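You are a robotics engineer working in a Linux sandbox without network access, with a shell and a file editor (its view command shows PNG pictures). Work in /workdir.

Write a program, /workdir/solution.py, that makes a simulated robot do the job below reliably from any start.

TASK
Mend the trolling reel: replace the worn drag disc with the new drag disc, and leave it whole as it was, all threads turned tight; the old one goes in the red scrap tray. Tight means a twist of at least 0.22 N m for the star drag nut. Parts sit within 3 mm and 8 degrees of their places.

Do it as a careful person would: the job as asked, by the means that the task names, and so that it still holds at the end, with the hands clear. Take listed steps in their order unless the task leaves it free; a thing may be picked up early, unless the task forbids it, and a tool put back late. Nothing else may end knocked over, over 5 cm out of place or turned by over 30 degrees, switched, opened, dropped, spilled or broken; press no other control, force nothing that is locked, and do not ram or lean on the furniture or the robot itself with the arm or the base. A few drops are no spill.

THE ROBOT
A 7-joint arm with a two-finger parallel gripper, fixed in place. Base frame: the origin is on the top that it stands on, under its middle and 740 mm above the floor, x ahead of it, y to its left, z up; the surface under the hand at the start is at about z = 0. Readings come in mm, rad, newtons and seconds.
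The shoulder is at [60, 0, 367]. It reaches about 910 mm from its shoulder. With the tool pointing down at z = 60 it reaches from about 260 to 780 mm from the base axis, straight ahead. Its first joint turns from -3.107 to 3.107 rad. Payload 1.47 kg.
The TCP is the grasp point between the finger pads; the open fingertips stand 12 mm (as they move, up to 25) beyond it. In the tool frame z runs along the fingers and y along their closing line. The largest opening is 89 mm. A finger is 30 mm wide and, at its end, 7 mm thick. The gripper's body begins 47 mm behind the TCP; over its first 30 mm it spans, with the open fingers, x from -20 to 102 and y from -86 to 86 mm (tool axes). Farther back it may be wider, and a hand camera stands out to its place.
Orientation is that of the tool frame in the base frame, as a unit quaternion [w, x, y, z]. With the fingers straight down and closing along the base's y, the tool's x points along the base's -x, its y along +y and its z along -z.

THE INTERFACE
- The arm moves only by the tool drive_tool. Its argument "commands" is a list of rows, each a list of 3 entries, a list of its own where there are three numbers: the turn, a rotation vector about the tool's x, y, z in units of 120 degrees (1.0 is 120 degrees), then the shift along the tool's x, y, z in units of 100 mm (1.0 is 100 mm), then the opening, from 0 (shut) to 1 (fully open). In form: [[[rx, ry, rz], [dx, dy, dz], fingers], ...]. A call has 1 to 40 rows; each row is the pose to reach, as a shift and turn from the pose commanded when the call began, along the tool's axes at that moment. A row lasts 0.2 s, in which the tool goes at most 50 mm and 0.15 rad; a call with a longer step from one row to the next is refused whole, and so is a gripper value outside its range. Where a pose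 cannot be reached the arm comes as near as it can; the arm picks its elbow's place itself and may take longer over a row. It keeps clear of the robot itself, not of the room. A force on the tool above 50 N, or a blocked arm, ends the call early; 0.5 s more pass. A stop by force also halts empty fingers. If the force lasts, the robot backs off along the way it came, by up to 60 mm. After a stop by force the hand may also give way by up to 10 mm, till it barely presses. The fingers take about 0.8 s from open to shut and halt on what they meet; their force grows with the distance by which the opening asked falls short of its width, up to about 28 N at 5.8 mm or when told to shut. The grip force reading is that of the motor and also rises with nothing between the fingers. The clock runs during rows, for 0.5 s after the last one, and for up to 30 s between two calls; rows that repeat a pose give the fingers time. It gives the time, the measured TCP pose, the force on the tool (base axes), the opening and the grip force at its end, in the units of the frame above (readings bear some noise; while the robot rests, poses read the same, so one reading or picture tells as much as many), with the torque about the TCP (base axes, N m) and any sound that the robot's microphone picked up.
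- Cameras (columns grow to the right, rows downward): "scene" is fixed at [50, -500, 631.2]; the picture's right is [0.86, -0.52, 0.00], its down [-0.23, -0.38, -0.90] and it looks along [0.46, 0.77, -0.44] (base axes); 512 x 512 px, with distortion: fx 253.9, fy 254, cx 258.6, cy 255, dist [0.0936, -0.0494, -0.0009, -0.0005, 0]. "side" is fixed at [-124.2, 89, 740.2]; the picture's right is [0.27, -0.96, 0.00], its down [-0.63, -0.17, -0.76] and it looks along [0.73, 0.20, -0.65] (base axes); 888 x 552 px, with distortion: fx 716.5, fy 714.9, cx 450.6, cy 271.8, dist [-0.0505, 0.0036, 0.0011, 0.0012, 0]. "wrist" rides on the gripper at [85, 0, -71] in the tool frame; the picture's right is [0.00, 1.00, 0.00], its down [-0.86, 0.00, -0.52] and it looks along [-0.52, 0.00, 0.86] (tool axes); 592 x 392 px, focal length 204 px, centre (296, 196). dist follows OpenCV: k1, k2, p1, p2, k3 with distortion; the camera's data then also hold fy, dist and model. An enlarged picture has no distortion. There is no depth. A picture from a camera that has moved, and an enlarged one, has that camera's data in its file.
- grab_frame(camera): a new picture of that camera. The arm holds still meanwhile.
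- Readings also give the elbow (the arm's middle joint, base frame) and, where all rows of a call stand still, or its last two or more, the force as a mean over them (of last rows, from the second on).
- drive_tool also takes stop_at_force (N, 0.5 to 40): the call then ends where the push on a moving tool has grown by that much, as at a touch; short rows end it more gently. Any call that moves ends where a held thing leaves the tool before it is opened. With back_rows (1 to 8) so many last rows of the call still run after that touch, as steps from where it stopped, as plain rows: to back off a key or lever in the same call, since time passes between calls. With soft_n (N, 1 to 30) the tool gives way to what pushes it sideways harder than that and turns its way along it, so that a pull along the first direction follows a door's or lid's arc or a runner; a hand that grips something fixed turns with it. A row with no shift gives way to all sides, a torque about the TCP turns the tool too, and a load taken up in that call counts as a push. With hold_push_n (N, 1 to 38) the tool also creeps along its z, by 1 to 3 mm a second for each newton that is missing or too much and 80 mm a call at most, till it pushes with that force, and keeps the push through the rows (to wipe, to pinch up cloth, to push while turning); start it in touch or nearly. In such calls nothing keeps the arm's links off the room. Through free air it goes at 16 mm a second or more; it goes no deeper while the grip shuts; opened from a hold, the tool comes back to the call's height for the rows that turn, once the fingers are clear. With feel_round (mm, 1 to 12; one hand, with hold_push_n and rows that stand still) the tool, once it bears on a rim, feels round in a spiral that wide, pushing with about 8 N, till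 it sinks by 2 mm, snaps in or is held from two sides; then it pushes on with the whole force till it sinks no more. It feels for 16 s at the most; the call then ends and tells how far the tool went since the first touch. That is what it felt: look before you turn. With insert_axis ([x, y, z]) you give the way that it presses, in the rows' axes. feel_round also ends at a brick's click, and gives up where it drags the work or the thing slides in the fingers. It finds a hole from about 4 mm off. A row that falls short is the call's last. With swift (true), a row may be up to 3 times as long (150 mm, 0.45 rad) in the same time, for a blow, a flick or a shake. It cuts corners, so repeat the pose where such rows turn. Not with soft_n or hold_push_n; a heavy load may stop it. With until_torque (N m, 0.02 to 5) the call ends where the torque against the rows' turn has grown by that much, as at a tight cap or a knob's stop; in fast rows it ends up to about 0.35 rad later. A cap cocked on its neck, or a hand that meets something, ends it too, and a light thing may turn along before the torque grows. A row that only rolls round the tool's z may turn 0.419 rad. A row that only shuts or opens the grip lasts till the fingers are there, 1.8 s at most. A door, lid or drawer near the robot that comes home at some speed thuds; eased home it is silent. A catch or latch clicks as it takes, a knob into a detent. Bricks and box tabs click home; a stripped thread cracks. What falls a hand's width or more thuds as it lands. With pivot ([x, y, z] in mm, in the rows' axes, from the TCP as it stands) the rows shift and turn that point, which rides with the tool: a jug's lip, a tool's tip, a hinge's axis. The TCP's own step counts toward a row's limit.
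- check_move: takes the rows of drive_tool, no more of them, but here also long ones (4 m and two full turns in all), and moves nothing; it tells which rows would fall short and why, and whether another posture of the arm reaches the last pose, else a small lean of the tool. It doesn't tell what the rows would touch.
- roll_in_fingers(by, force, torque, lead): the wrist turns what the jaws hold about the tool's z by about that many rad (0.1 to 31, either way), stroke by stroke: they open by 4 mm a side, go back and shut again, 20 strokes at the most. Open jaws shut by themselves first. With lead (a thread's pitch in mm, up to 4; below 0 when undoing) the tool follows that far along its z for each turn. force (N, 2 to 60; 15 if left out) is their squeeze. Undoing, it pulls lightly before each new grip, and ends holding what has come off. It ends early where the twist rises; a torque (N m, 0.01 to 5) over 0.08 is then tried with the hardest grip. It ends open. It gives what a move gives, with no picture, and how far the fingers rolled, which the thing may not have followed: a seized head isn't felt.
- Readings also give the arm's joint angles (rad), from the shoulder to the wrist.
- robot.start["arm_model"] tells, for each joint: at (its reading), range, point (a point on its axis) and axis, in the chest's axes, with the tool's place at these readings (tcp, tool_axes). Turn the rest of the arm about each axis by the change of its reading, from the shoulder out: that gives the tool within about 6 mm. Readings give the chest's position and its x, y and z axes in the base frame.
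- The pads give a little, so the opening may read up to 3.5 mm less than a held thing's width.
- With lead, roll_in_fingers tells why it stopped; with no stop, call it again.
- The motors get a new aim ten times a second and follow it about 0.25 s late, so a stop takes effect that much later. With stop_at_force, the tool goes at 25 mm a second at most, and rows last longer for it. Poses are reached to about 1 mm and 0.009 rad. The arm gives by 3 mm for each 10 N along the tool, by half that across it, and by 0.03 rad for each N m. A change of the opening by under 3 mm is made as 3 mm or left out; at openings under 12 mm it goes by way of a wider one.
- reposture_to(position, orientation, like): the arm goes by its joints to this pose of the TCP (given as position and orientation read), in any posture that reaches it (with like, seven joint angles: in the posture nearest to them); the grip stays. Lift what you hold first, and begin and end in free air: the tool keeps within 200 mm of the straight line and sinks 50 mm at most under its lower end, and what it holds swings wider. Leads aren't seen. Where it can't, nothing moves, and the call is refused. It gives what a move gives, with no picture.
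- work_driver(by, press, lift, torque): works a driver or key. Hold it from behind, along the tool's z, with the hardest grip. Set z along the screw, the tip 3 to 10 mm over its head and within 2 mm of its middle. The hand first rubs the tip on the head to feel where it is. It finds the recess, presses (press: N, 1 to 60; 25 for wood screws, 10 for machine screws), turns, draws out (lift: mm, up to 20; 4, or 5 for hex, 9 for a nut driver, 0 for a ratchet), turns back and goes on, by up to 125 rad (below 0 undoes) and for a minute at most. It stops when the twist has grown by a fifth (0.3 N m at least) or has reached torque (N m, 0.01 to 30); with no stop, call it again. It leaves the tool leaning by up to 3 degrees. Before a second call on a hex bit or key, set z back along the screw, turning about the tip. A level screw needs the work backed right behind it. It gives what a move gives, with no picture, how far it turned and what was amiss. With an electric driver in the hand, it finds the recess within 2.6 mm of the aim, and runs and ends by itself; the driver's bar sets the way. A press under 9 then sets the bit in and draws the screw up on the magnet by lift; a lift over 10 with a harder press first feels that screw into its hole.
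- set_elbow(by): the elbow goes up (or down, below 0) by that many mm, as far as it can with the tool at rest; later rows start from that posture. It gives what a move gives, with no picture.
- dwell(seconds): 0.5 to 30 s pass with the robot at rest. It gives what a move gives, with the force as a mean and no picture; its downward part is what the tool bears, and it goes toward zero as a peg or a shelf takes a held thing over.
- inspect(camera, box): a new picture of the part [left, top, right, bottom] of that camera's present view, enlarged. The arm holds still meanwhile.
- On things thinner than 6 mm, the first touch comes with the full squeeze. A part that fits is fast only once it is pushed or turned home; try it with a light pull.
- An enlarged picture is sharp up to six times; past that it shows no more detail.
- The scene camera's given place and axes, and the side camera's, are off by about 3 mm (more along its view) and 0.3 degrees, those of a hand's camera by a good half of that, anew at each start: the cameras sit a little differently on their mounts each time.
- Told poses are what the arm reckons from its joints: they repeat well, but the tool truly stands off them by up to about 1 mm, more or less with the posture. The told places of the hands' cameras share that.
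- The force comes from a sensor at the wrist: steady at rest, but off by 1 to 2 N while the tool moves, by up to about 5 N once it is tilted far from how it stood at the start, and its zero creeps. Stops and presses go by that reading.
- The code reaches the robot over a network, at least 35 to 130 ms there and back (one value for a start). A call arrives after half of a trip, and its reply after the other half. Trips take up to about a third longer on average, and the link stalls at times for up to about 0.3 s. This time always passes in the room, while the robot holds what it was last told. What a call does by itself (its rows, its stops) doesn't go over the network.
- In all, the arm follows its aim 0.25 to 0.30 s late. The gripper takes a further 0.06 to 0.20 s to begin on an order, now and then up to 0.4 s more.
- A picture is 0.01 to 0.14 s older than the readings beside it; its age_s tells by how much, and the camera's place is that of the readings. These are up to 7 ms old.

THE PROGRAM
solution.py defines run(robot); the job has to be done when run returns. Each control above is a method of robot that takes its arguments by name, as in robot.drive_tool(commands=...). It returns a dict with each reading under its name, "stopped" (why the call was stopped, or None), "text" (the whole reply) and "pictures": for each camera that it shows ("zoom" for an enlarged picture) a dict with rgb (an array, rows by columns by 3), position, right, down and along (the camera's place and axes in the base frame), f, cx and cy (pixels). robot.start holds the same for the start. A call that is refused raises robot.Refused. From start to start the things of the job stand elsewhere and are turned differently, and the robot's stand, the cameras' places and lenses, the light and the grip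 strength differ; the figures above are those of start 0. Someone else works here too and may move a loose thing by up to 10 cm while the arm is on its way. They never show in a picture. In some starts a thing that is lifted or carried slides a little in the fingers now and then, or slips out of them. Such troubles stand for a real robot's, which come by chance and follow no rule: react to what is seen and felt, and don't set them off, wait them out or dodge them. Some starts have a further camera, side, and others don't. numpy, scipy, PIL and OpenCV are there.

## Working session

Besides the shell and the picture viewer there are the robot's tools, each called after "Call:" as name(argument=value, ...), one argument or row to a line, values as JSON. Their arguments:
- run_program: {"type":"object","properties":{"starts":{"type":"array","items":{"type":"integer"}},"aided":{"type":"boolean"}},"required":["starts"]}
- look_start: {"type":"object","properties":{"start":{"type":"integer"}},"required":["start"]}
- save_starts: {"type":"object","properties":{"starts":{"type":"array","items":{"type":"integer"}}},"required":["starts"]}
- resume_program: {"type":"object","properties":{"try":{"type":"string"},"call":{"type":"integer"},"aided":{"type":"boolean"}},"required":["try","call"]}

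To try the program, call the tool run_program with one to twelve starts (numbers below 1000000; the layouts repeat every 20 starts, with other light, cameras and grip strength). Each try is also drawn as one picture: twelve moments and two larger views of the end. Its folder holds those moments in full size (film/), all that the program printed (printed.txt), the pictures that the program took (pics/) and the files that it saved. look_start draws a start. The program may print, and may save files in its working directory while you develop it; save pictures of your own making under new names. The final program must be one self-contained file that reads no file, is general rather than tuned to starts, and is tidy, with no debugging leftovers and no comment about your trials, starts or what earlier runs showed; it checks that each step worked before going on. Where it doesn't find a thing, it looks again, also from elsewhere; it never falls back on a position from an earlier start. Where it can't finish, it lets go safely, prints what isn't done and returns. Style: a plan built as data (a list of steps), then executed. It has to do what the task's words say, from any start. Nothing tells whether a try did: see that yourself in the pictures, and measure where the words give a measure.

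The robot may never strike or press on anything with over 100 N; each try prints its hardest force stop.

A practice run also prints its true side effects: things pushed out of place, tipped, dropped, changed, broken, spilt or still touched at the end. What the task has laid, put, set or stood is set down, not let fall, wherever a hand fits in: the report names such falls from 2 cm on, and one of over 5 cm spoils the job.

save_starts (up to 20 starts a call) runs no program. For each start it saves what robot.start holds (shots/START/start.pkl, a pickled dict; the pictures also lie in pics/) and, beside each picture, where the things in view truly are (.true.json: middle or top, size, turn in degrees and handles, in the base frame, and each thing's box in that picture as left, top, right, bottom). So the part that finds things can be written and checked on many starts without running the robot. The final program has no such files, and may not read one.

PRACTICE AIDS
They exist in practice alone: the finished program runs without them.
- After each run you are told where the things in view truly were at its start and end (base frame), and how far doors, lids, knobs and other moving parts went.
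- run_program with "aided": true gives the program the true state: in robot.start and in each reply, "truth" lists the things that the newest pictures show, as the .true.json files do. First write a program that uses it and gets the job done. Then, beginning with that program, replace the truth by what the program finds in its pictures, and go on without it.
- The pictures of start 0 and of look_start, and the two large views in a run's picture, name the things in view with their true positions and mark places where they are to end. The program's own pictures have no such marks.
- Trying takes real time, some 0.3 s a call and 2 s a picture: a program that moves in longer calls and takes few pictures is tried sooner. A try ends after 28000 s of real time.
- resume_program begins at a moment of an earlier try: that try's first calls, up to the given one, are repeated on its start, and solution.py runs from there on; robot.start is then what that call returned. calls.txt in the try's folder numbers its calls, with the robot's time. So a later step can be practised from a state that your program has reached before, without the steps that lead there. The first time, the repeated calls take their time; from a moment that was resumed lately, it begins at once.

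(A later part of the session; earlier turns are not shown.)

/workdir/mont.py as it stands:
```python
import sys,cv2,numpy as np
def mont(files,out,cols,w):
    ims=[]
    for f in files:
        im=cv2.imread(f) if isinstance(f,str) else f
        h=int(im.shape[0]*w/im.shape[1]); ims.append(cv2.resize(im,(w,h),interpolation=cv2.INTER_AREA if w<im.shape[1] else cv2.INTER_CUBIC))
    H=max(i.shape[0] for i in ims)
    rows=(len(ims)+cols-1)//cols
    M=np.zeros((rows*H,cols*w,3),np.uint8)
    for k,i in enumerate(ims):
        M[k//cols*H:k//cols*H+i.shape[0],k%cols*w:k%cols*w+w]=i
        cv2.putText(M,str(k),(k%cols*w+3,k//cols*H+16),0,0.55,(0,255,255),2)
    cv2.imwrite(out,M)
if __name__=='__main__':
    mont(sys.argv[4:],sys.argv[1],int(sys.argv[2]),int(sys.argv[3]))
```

View /workdir/v/side.png

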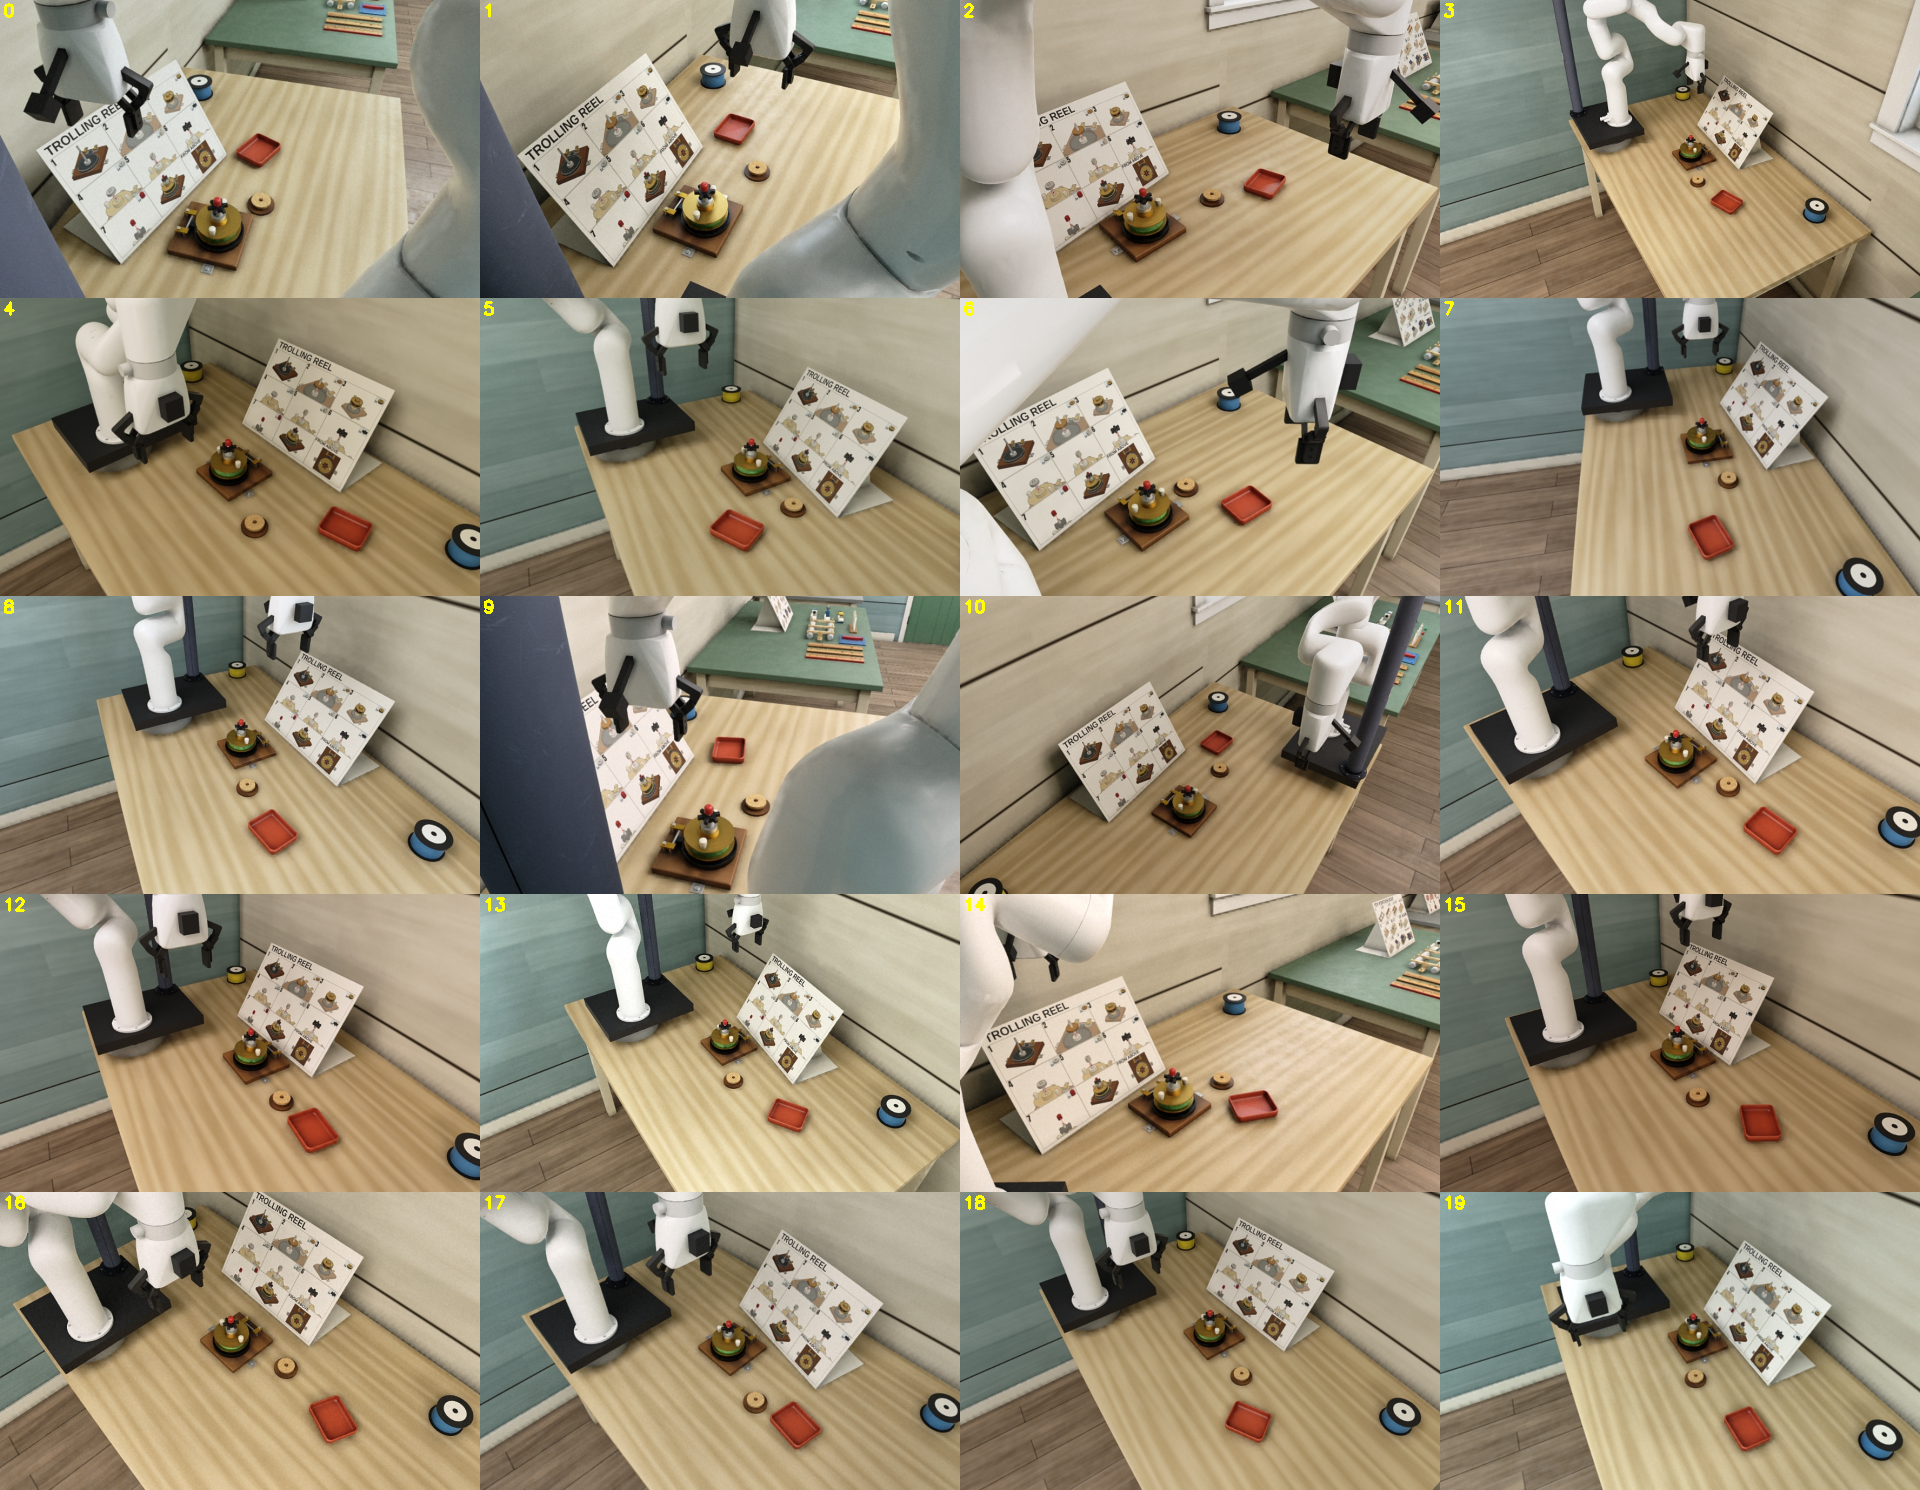

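View /workdir/v/wrist.png

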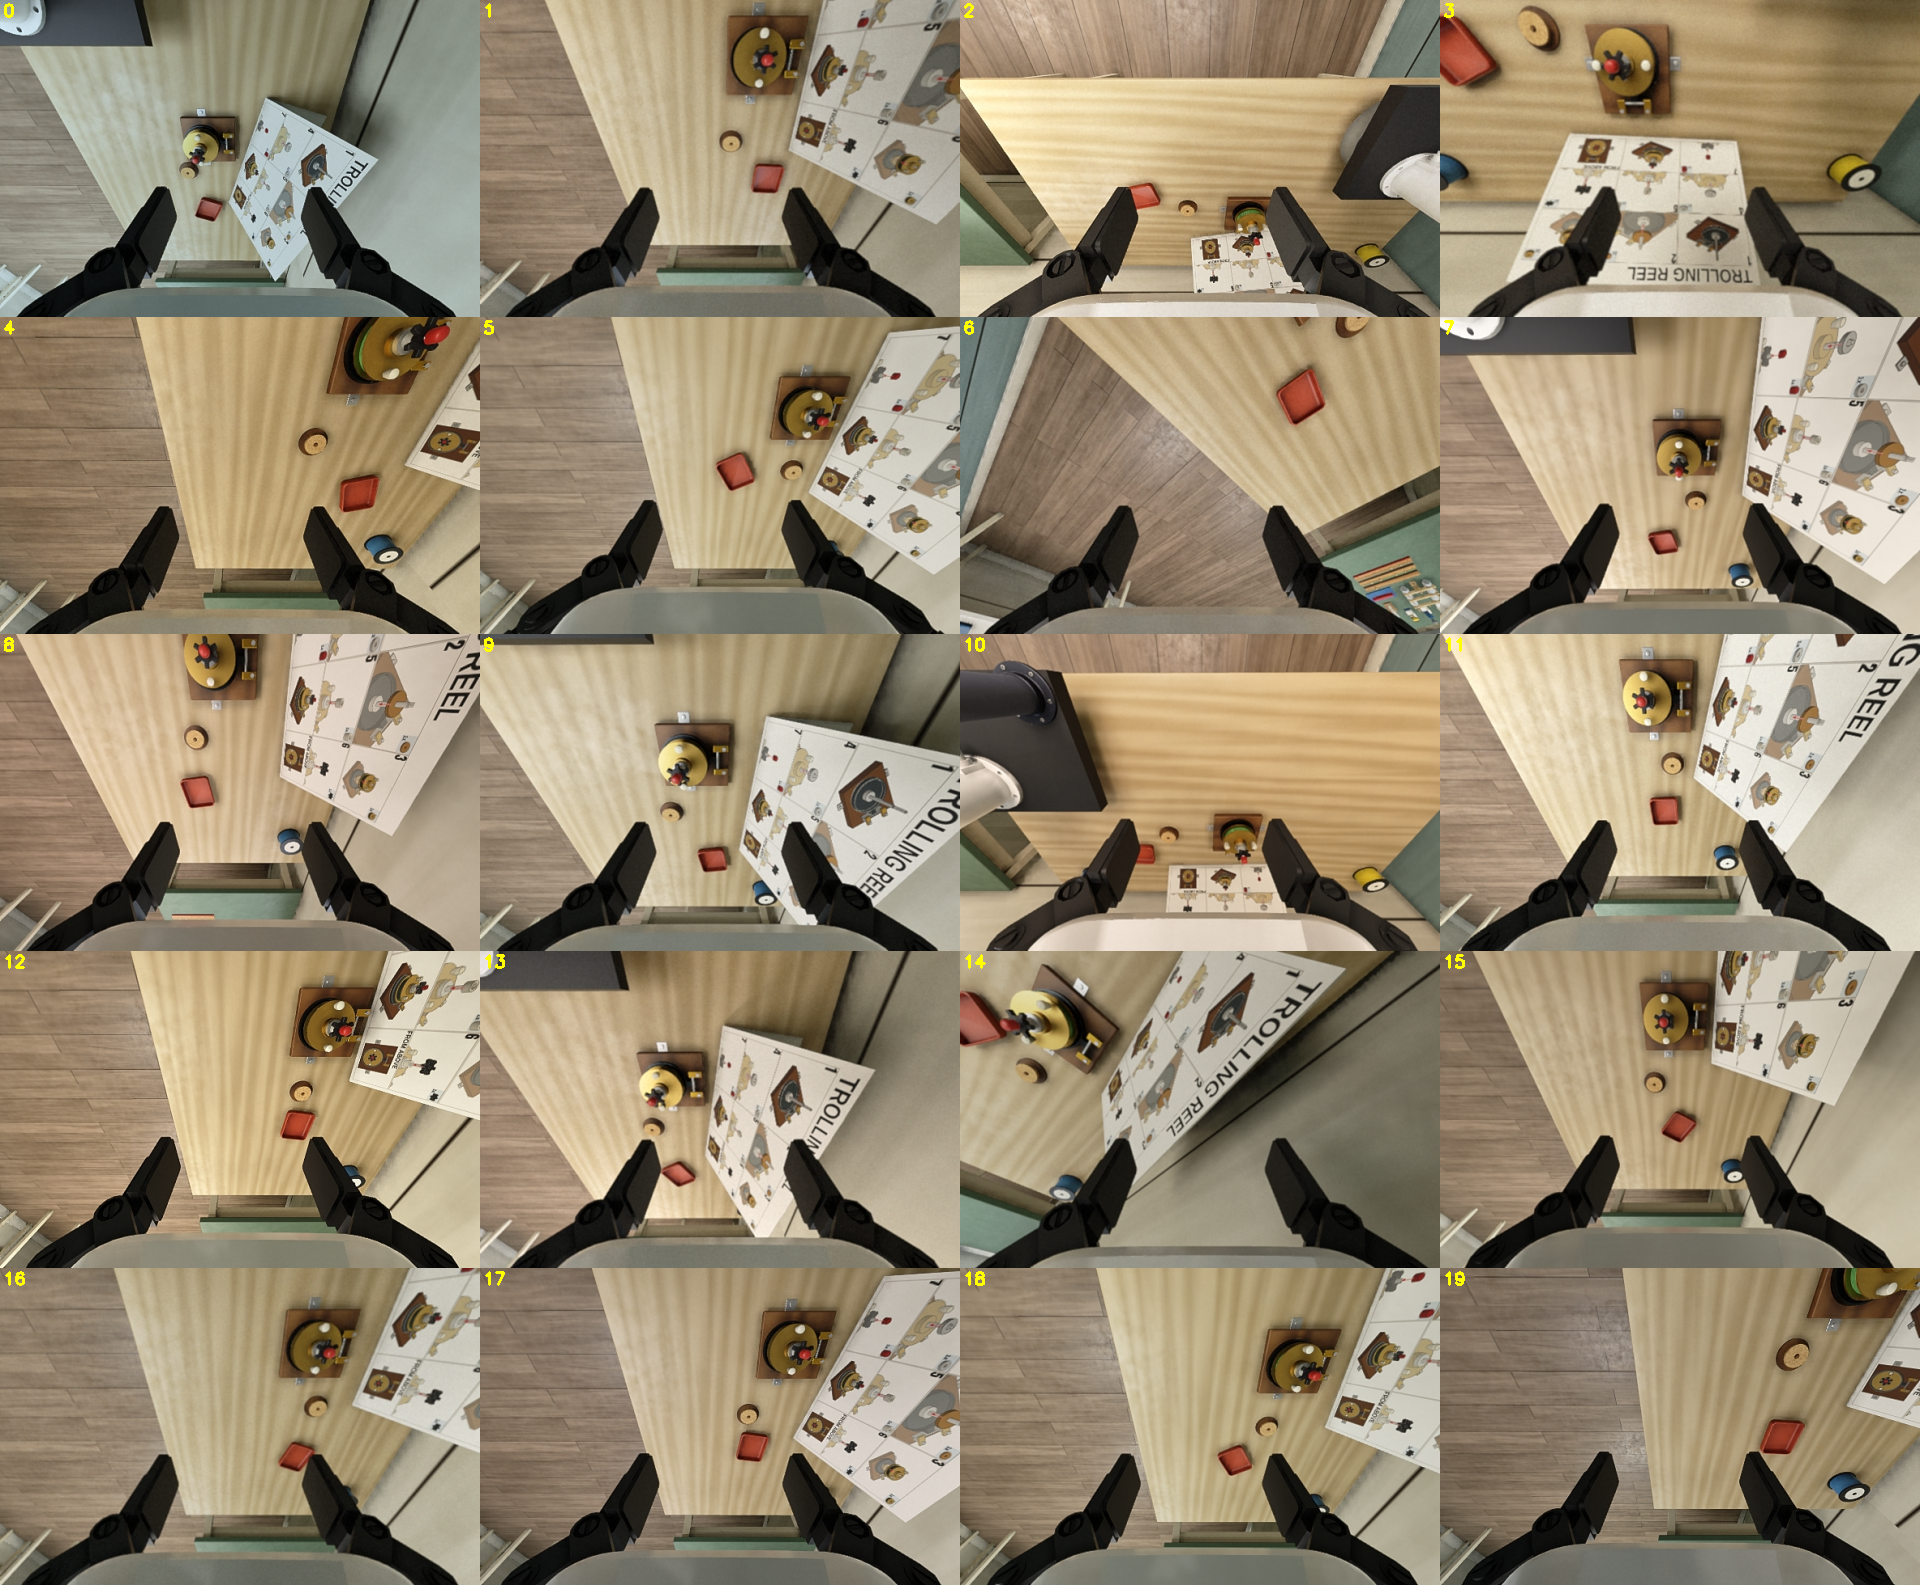

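View /workdir/v/scene.png

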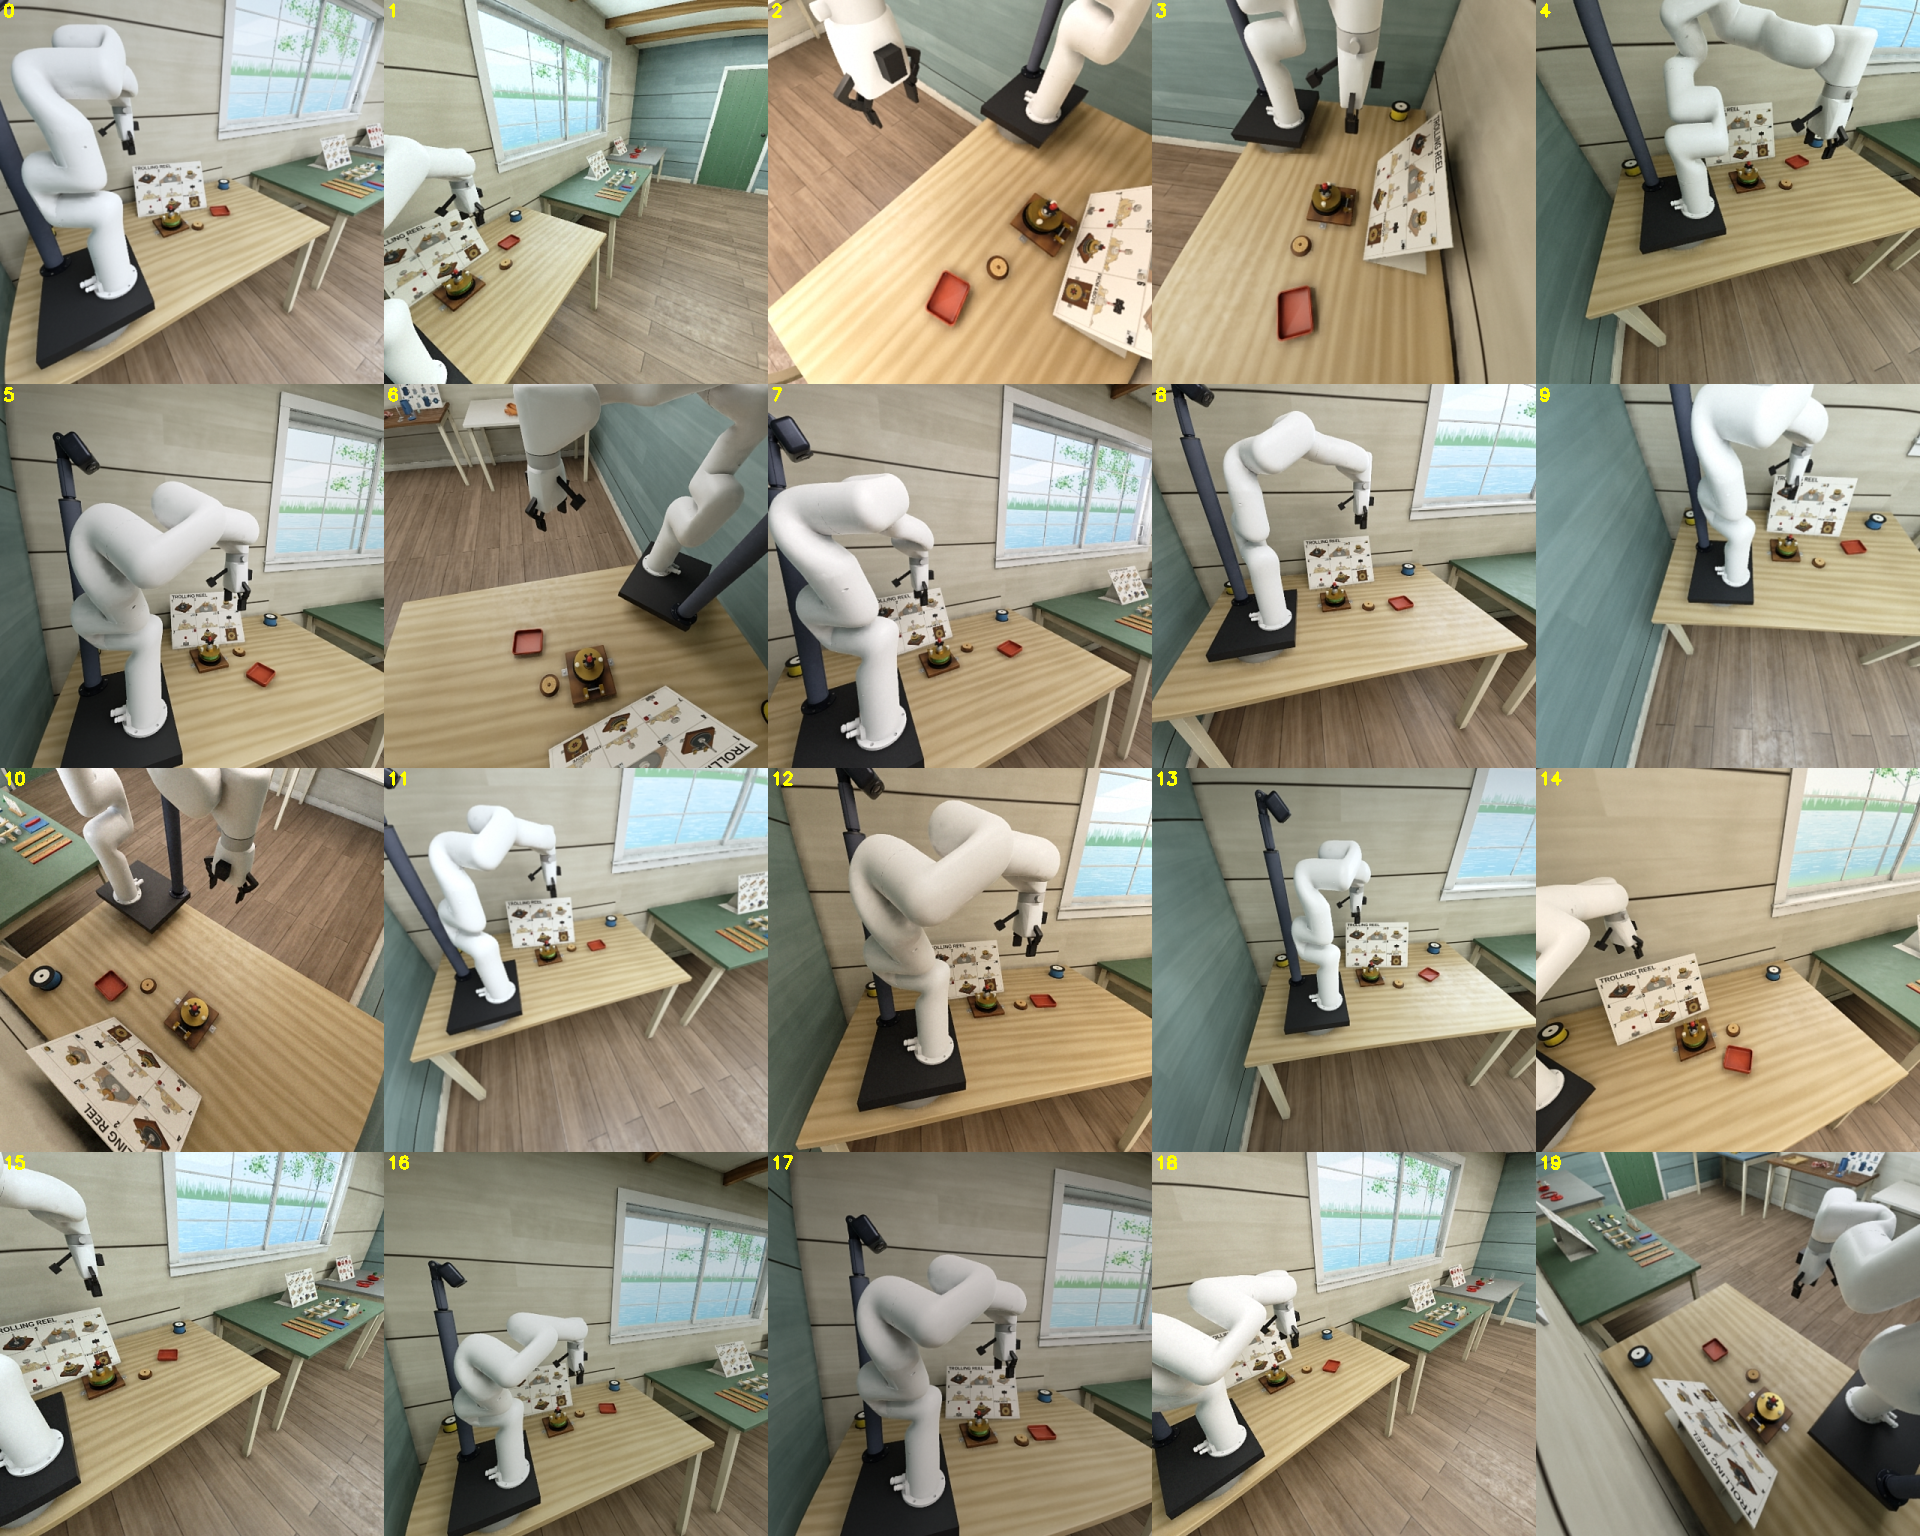

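```bash
cd /workdir; cat > lib0.py <<'E'
import numpy as np, cv2
from scipy.spatial.transform import Rotation as Rot
def Rq(q): return Rot.from_quat([q[1],q[2],q[3],q[0]]).as_matrix()
def down(yaw):
    # tool x points along base heading yaw
    c,s=np.cos(yaw),np.sin(yaw)
    return np.array([[c,s,0],[s,-c,0],[0,0,-1.]])
class Arm:
    def __init__(s,robot):
        s.r=robot; s.last=robot.start; s.g=min(1,s.last['width']/89)
    @property
    def p(s): return np.array(s.last['position'],float)
    @property
    def R(s): return Rq(s.last['orientation'])
    def call(s,name,**k):
        o=getattr(s.r,name)(**k)
        if 'position' in o: s.last=o
        return o
    def show(s,tag=''):
        o=s.last
        print(tag,'t',o['clock'],'p',o['position'],'q',o['orientation'],'F',o['wrist_force'],'T',o['ft_torque'],'w',o['width'],'gf',o['grip_force'],'stop',o['stopped'],'j7',o['joint angles'][-1])
    def go(s,p=None,R=None,g=None,step=35,astep=0.13,hold=1,**k):
        p=s.p if p is None else np.array(p,float); R=s.R if R is None else R
        if g is not None: s.g=g
        d=s.R.T@(p-s.p); rv=Rot.from_matrix(s.R.T@R).as_rotvec()
        n=int(max(1,np.ceil(np.linalg.norm(d)/step),np.ceil(np.linalg.norm(rv)/astep)))
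        rows=[[list(rv*i/n/np.radians(120)),list(d*i/n/100),s.g] for i in range(1,n+1)]
        rows+=[rows[-1]]*hold
        return s.call('drive_tool',commands=rows[:40],**k)
    def grip(s,g):
        s.g=g
        return s.call('drive_tool',commands=[[[0,0,0],[0,0,0],g]])
def proj(c,P):
    d=np.array(P,float)-c['position']
    z=d@c['along']
    return np.stack([c['cx']+c['f']*(d@c['right'])/z,c['cy']+c.get('fy',c['f'])*(d@c['down'])/z],-1)
E
cat > tail.py <<'E'
def run(robot):
    a=Arm(robot)
    for box in ([67,110,420,491],[67,200,260,380],[180,150,340,300],[270,110,420,260],[100,320,300,491],[250,220,420,400],[300,340,480,520],[440,330,530,420]):
        o=robot.inspect(camera='side',box=box)
    print(o['text'],{k:(v if k!='rgb' else v.shape) for k,v in o['pictures']['zoom'].items()})
    o=a.go([380,230,330],down(-np.pi/2)); a.show(); print(o['text'],list(o['pictures']))
    robot.grab_frame(camera='wrist')
    a.go([380,285,190]); a.show()
    o=robot.grab_frame(camera='wrist'); c=o['pictures']['wrist']
    u,v=proj(c,[380,285,90])
    robot.inspect(camera='wrist',box=[int(u-90),int(v-70),int(u+90),int(v+70)])
    a.go([380,360,170]); a.show()
    o=robot.grab_frame(camera='wrist'); c=o['pictures']['wrist']
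    u,v=proj(c,[380,285,90])
    robot.inspect(camera='wrist',box=[int(u-90),int(max(0,v-70)),int(u+90),int(v+70)])
    a.go([380,200,130]); a.show()
    o=robot.grab_frame(camera='wrist'); c=o['pictures']['wrist']
    u,v=proj(c,[380,285,90])
    robot.inspect(camera='wrist',box=[int(u-90),int(max(0,v-70)),int(u+90),int(v+70)])
    a.go([502,216,130]); a.go([502,216,70]); a.show()
    o=robot.grab_frame(camera='wrist'); c=o['pictures']['wrist']
    u,v=proj(c,[502,216,17])
    robot.inspect(camera='wrist',box=[int(u-60),int(max(0,v-50)),int(u+60),int(v+50)])
E
cat lib0.py tail.py > solution.py
```

```text
(no output)
```

Call:
run_program(
  starts=[0],
  aided=true,
)

```text
start 0: the program ran to its end; ended at 11 s after 23 calls; force stops 0; side effects: none; picture: runs/002_start0/film.png
truly, at the start (base frame, mm): new drag disc middle [502.0, 216.0, 17.0], turned -30.0 degrees; reel spool middle [380.0, 285.0, 63.0], turned 0.0 degrees; pressure ring middle [380.0, 285.0, 82.0], turned 0.0 degrees; spacer sleeve middle [380.0, 285.0, 93.0], turned 0.0 degrees; star drag nut middle [380.0, 285.0, 107.0], turned 0.0 degrees; spindle cap middle [380.0, 285.0, 127.0], turned 0.0 degrees; red scrap tray inside top [692.0, 269.0, 4.0], turned -23.0 degrees; leaflet middle [480.0, 503.0, 133.0], turned -16.0 degrees
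truly, at the end (base frame, mm): new drag disc middle [502.0, 216.0, 17.0], turned -30.0 degrees; reel spool middle [380.0, 285.0, 63.0], turned 0.0 degrees; pressure ring middle [380.0, 285.0, 82.0], turned 0.0 degrees; spacer sleeve middle [380.0, 285.0, 93.0], turned 0.0 degrees; star drag nut middle [380.0, 285.0, 107.0], turned 0.0 degrees; spindle cap middle [380.0, 285.0, 127.0], turned 0.0 degrees; red scrap tray inside top [692.0, 269.0, 4.0], turned -23.0 degrees; peg stand middle [502.0, 216.0, 12.0], turned -30.0 degrees; leaflet middle [480.0, 503.0, 133.0], turned -16.0 degrees; red scrap tray middle [692.0, 269.0, 11.0], turned -23.0 degrees
6.07 times; it has an f, cx and cy of its own {'position': array([-124.2,   89. ,  740.2]), 'right': array([ 0.2668, -0.9637,  0.    ]), 'down': array([-0.6269, -0.1736, -0.7595]), 'along': array([ 0.732 ,  0.2027, -0.6505]), 'f': 4349.3, 'cx': 234.9, 'cy': -354.2, 'age_s': 0.035, 'rgb': (549, 888, 3)}
 t 4.5 p [380.0, 230.2, 328.9] q [-0.001, -0.706, 0.708, 0.002] F [-0.5, -0.3, 0.0] T [0.04, -0.08, 0.0] w 88.8 gf 0.1 stop None j7 -3.06
clock: 4.5
position: [380.0, 230.2, 328.9]
orientation: [-0.001, -0.706, 0.708, 0.002]
wrist_force: [-0.5, -0.3, 0.0]
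ft_torque: [0.04, -0.08, 0.0]
width: 88.8
grip_force: 0.1
joint angles: [2.595, -1.705, -0.913, 2.152, -1.292, 2.189, -3.06]
elbow: [332.8, -118.1, 359.9]
joints allow a turn about the tool's z of: [6.283, 0.0]
chest position: [-0.0, -0.0, 367.1]
chest axes: [[1.0, 0.0, 0.0], [0.0, 1.0, 0.0], [0.0, 0.0, 1.0]] []
 t 6.2 p [378.3, 274.2, 219.2] q [-0.001, -0.703, 0.711, -0.001] F [-0.1, 0.2, 0.3] T [-0.03, -0.02, 0.0] w 88.8 gf 0.0 stop None j7 -3.056
 t 7.8 p [380.0, 360.2, 169.5] q [-0.001, -0.703, 0.711, -0.002] F [-0.2, -0.1, -0.2] T [0.01, -0.04, 0.0] w 88.8 gf 0.1 stop None j7 -3.012
 t 9.4 p [377.9, 286.3, 151.6] q [0.001, -0.7, 0.715, -0.003] F [0.0, 0.2, -0.3] T [-0.03, 0.0, -0.01] w 88.8 gf 0.1 stop None j7 -3.058
 t 11.2 p [379.7, 285.2, 150.3] q [-0.001, -0.7, 0.715, -0.003] F [-0.4, 0.0, -0.3] T [0.0, -0.07, 0.01] w 88.8 gf 0.0 stop None j7 -3.063
```

```bash
cd /workdir; ls runs runs/002_start0 runs/002_start0/*/; cat runs/002_start0/calls.txt
```

```text
runs:
002_start0

runs/002_start0:
calls.txt
film
film.png
pics
printed.txt
solution.py

runs/002_start0/film/:
00_0s.png
01_0s.png
02_6s.png
03_6s.png
04_6s.png
05_6s.png
06_11s.png
07_11s.png
08_11s.png
09_11s.png
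10_11s.png
11_11s.png

runs/002_start0/pics/:
000_scene.json
000_scene.png
000_side.json
000_side.png
000_wrist.json
000_wrist.png
001_zoom.json
001_zoom.png
002_zoom.json
002_zoom.png
003_zoom.json
003_zoom.png
004_zoom.json
004_zoom.png
005_zoom.json
005_zoom.png
006_zoom.json
006_zoom.png
007_zoom.json
007_zoom.png
008_zoom.json
008_zoom.png
010_wrist.json
010_wrist.png
013_wrist.json
013_wrist.png
014_zoom.json
014_zoom.png
016_wrist.json
016_wrist.png
017_zoom.json
017_zoom.png
019_wrist.json
019_wrist.png
020_zoom.json
020_zoom.png
024_wrist.json
024_wrist.png
025_zoom.json
025_zoom.png
1 0.1 s inspect
2 0.2 s inspect
3 0.3 s inspect
4 0.4 s inspect
5 0.5 s inspect
6 0.6 s inspect
7 0.7 s inspect
8 0.8 s inspect
9 4.5 s drive_tool
10 4.6 s grab_frame
11 6.2 s drive_tool
12 6.3 s grab_frame
13 6.4 s inspect
14 7.8 s drive_tool
15 8.1 s grab_frame
16 8.2 s inspect
17 9.4 s drive_tool
18 9.5 s grab_frame
19 9.6 s inspect
20 10.4 s drive_tool
21 11.2 s drive_tool
22 11.3 s grab_frame
23 11.4 s inspect
```

View /workdir/runs/002_start0/film.png

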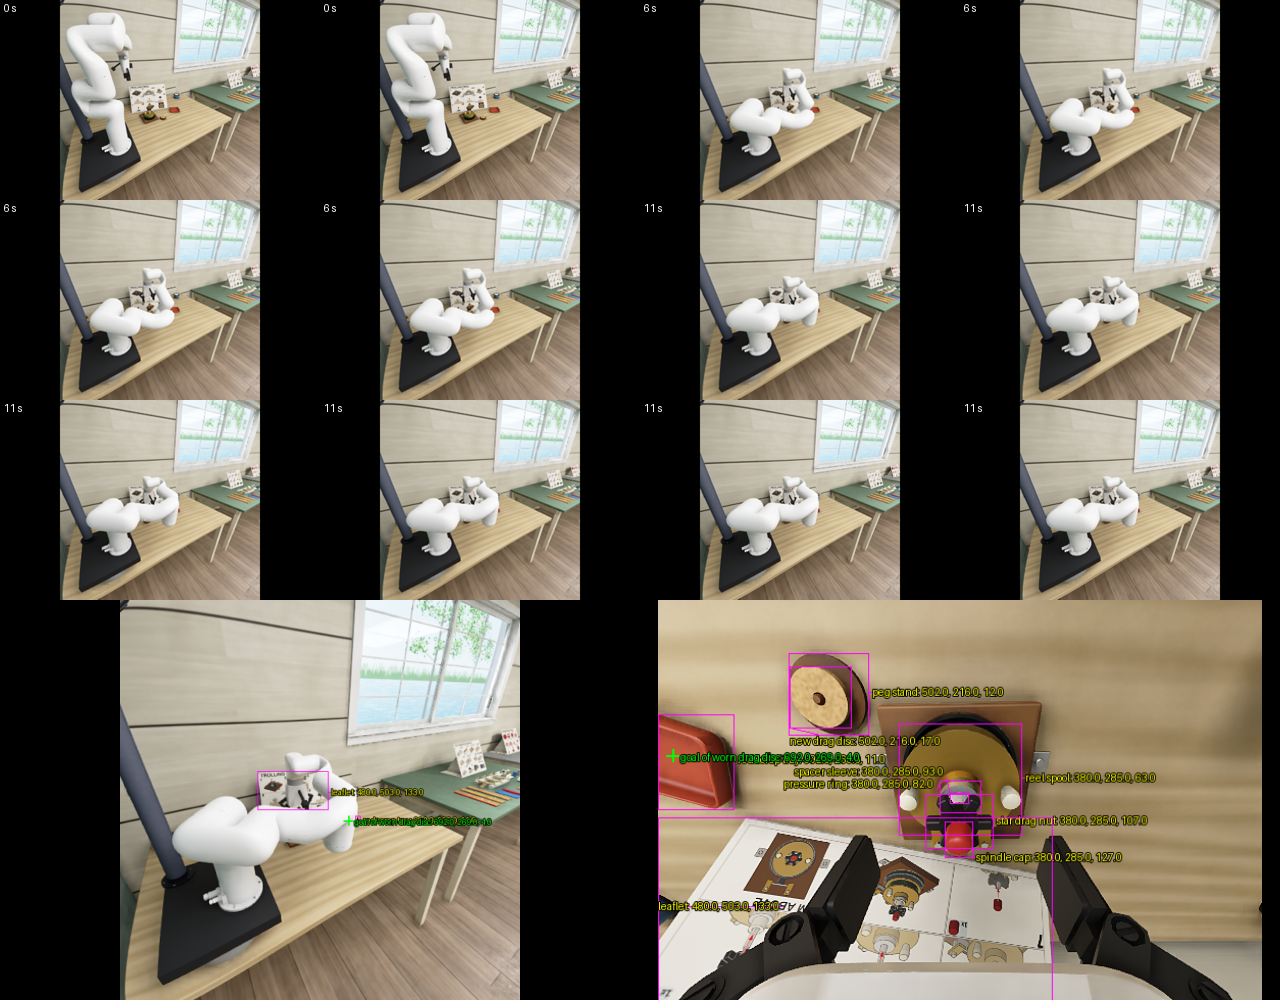

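```bash
cd /workdir; P=runs/002_start0/pics; python3 mont.py v/leaf.png 2 888 $P/002_zoom.png $P/003_zoom.png $P/004_zoom.png $P/005_zoom.png $P/006_zoom.png $P/007_zoom.png; python3 mont.py v/w.png 3 592 $P/010_wrist.png $P/013_wrist.png $P/014_zoom.png $P/016_wrist.png $P/017_zoom.png $P/019_wrist.png $P/020_zoom.png $P/008_zoom.png $P/025_zoom.png
```

```text
(no output)
```

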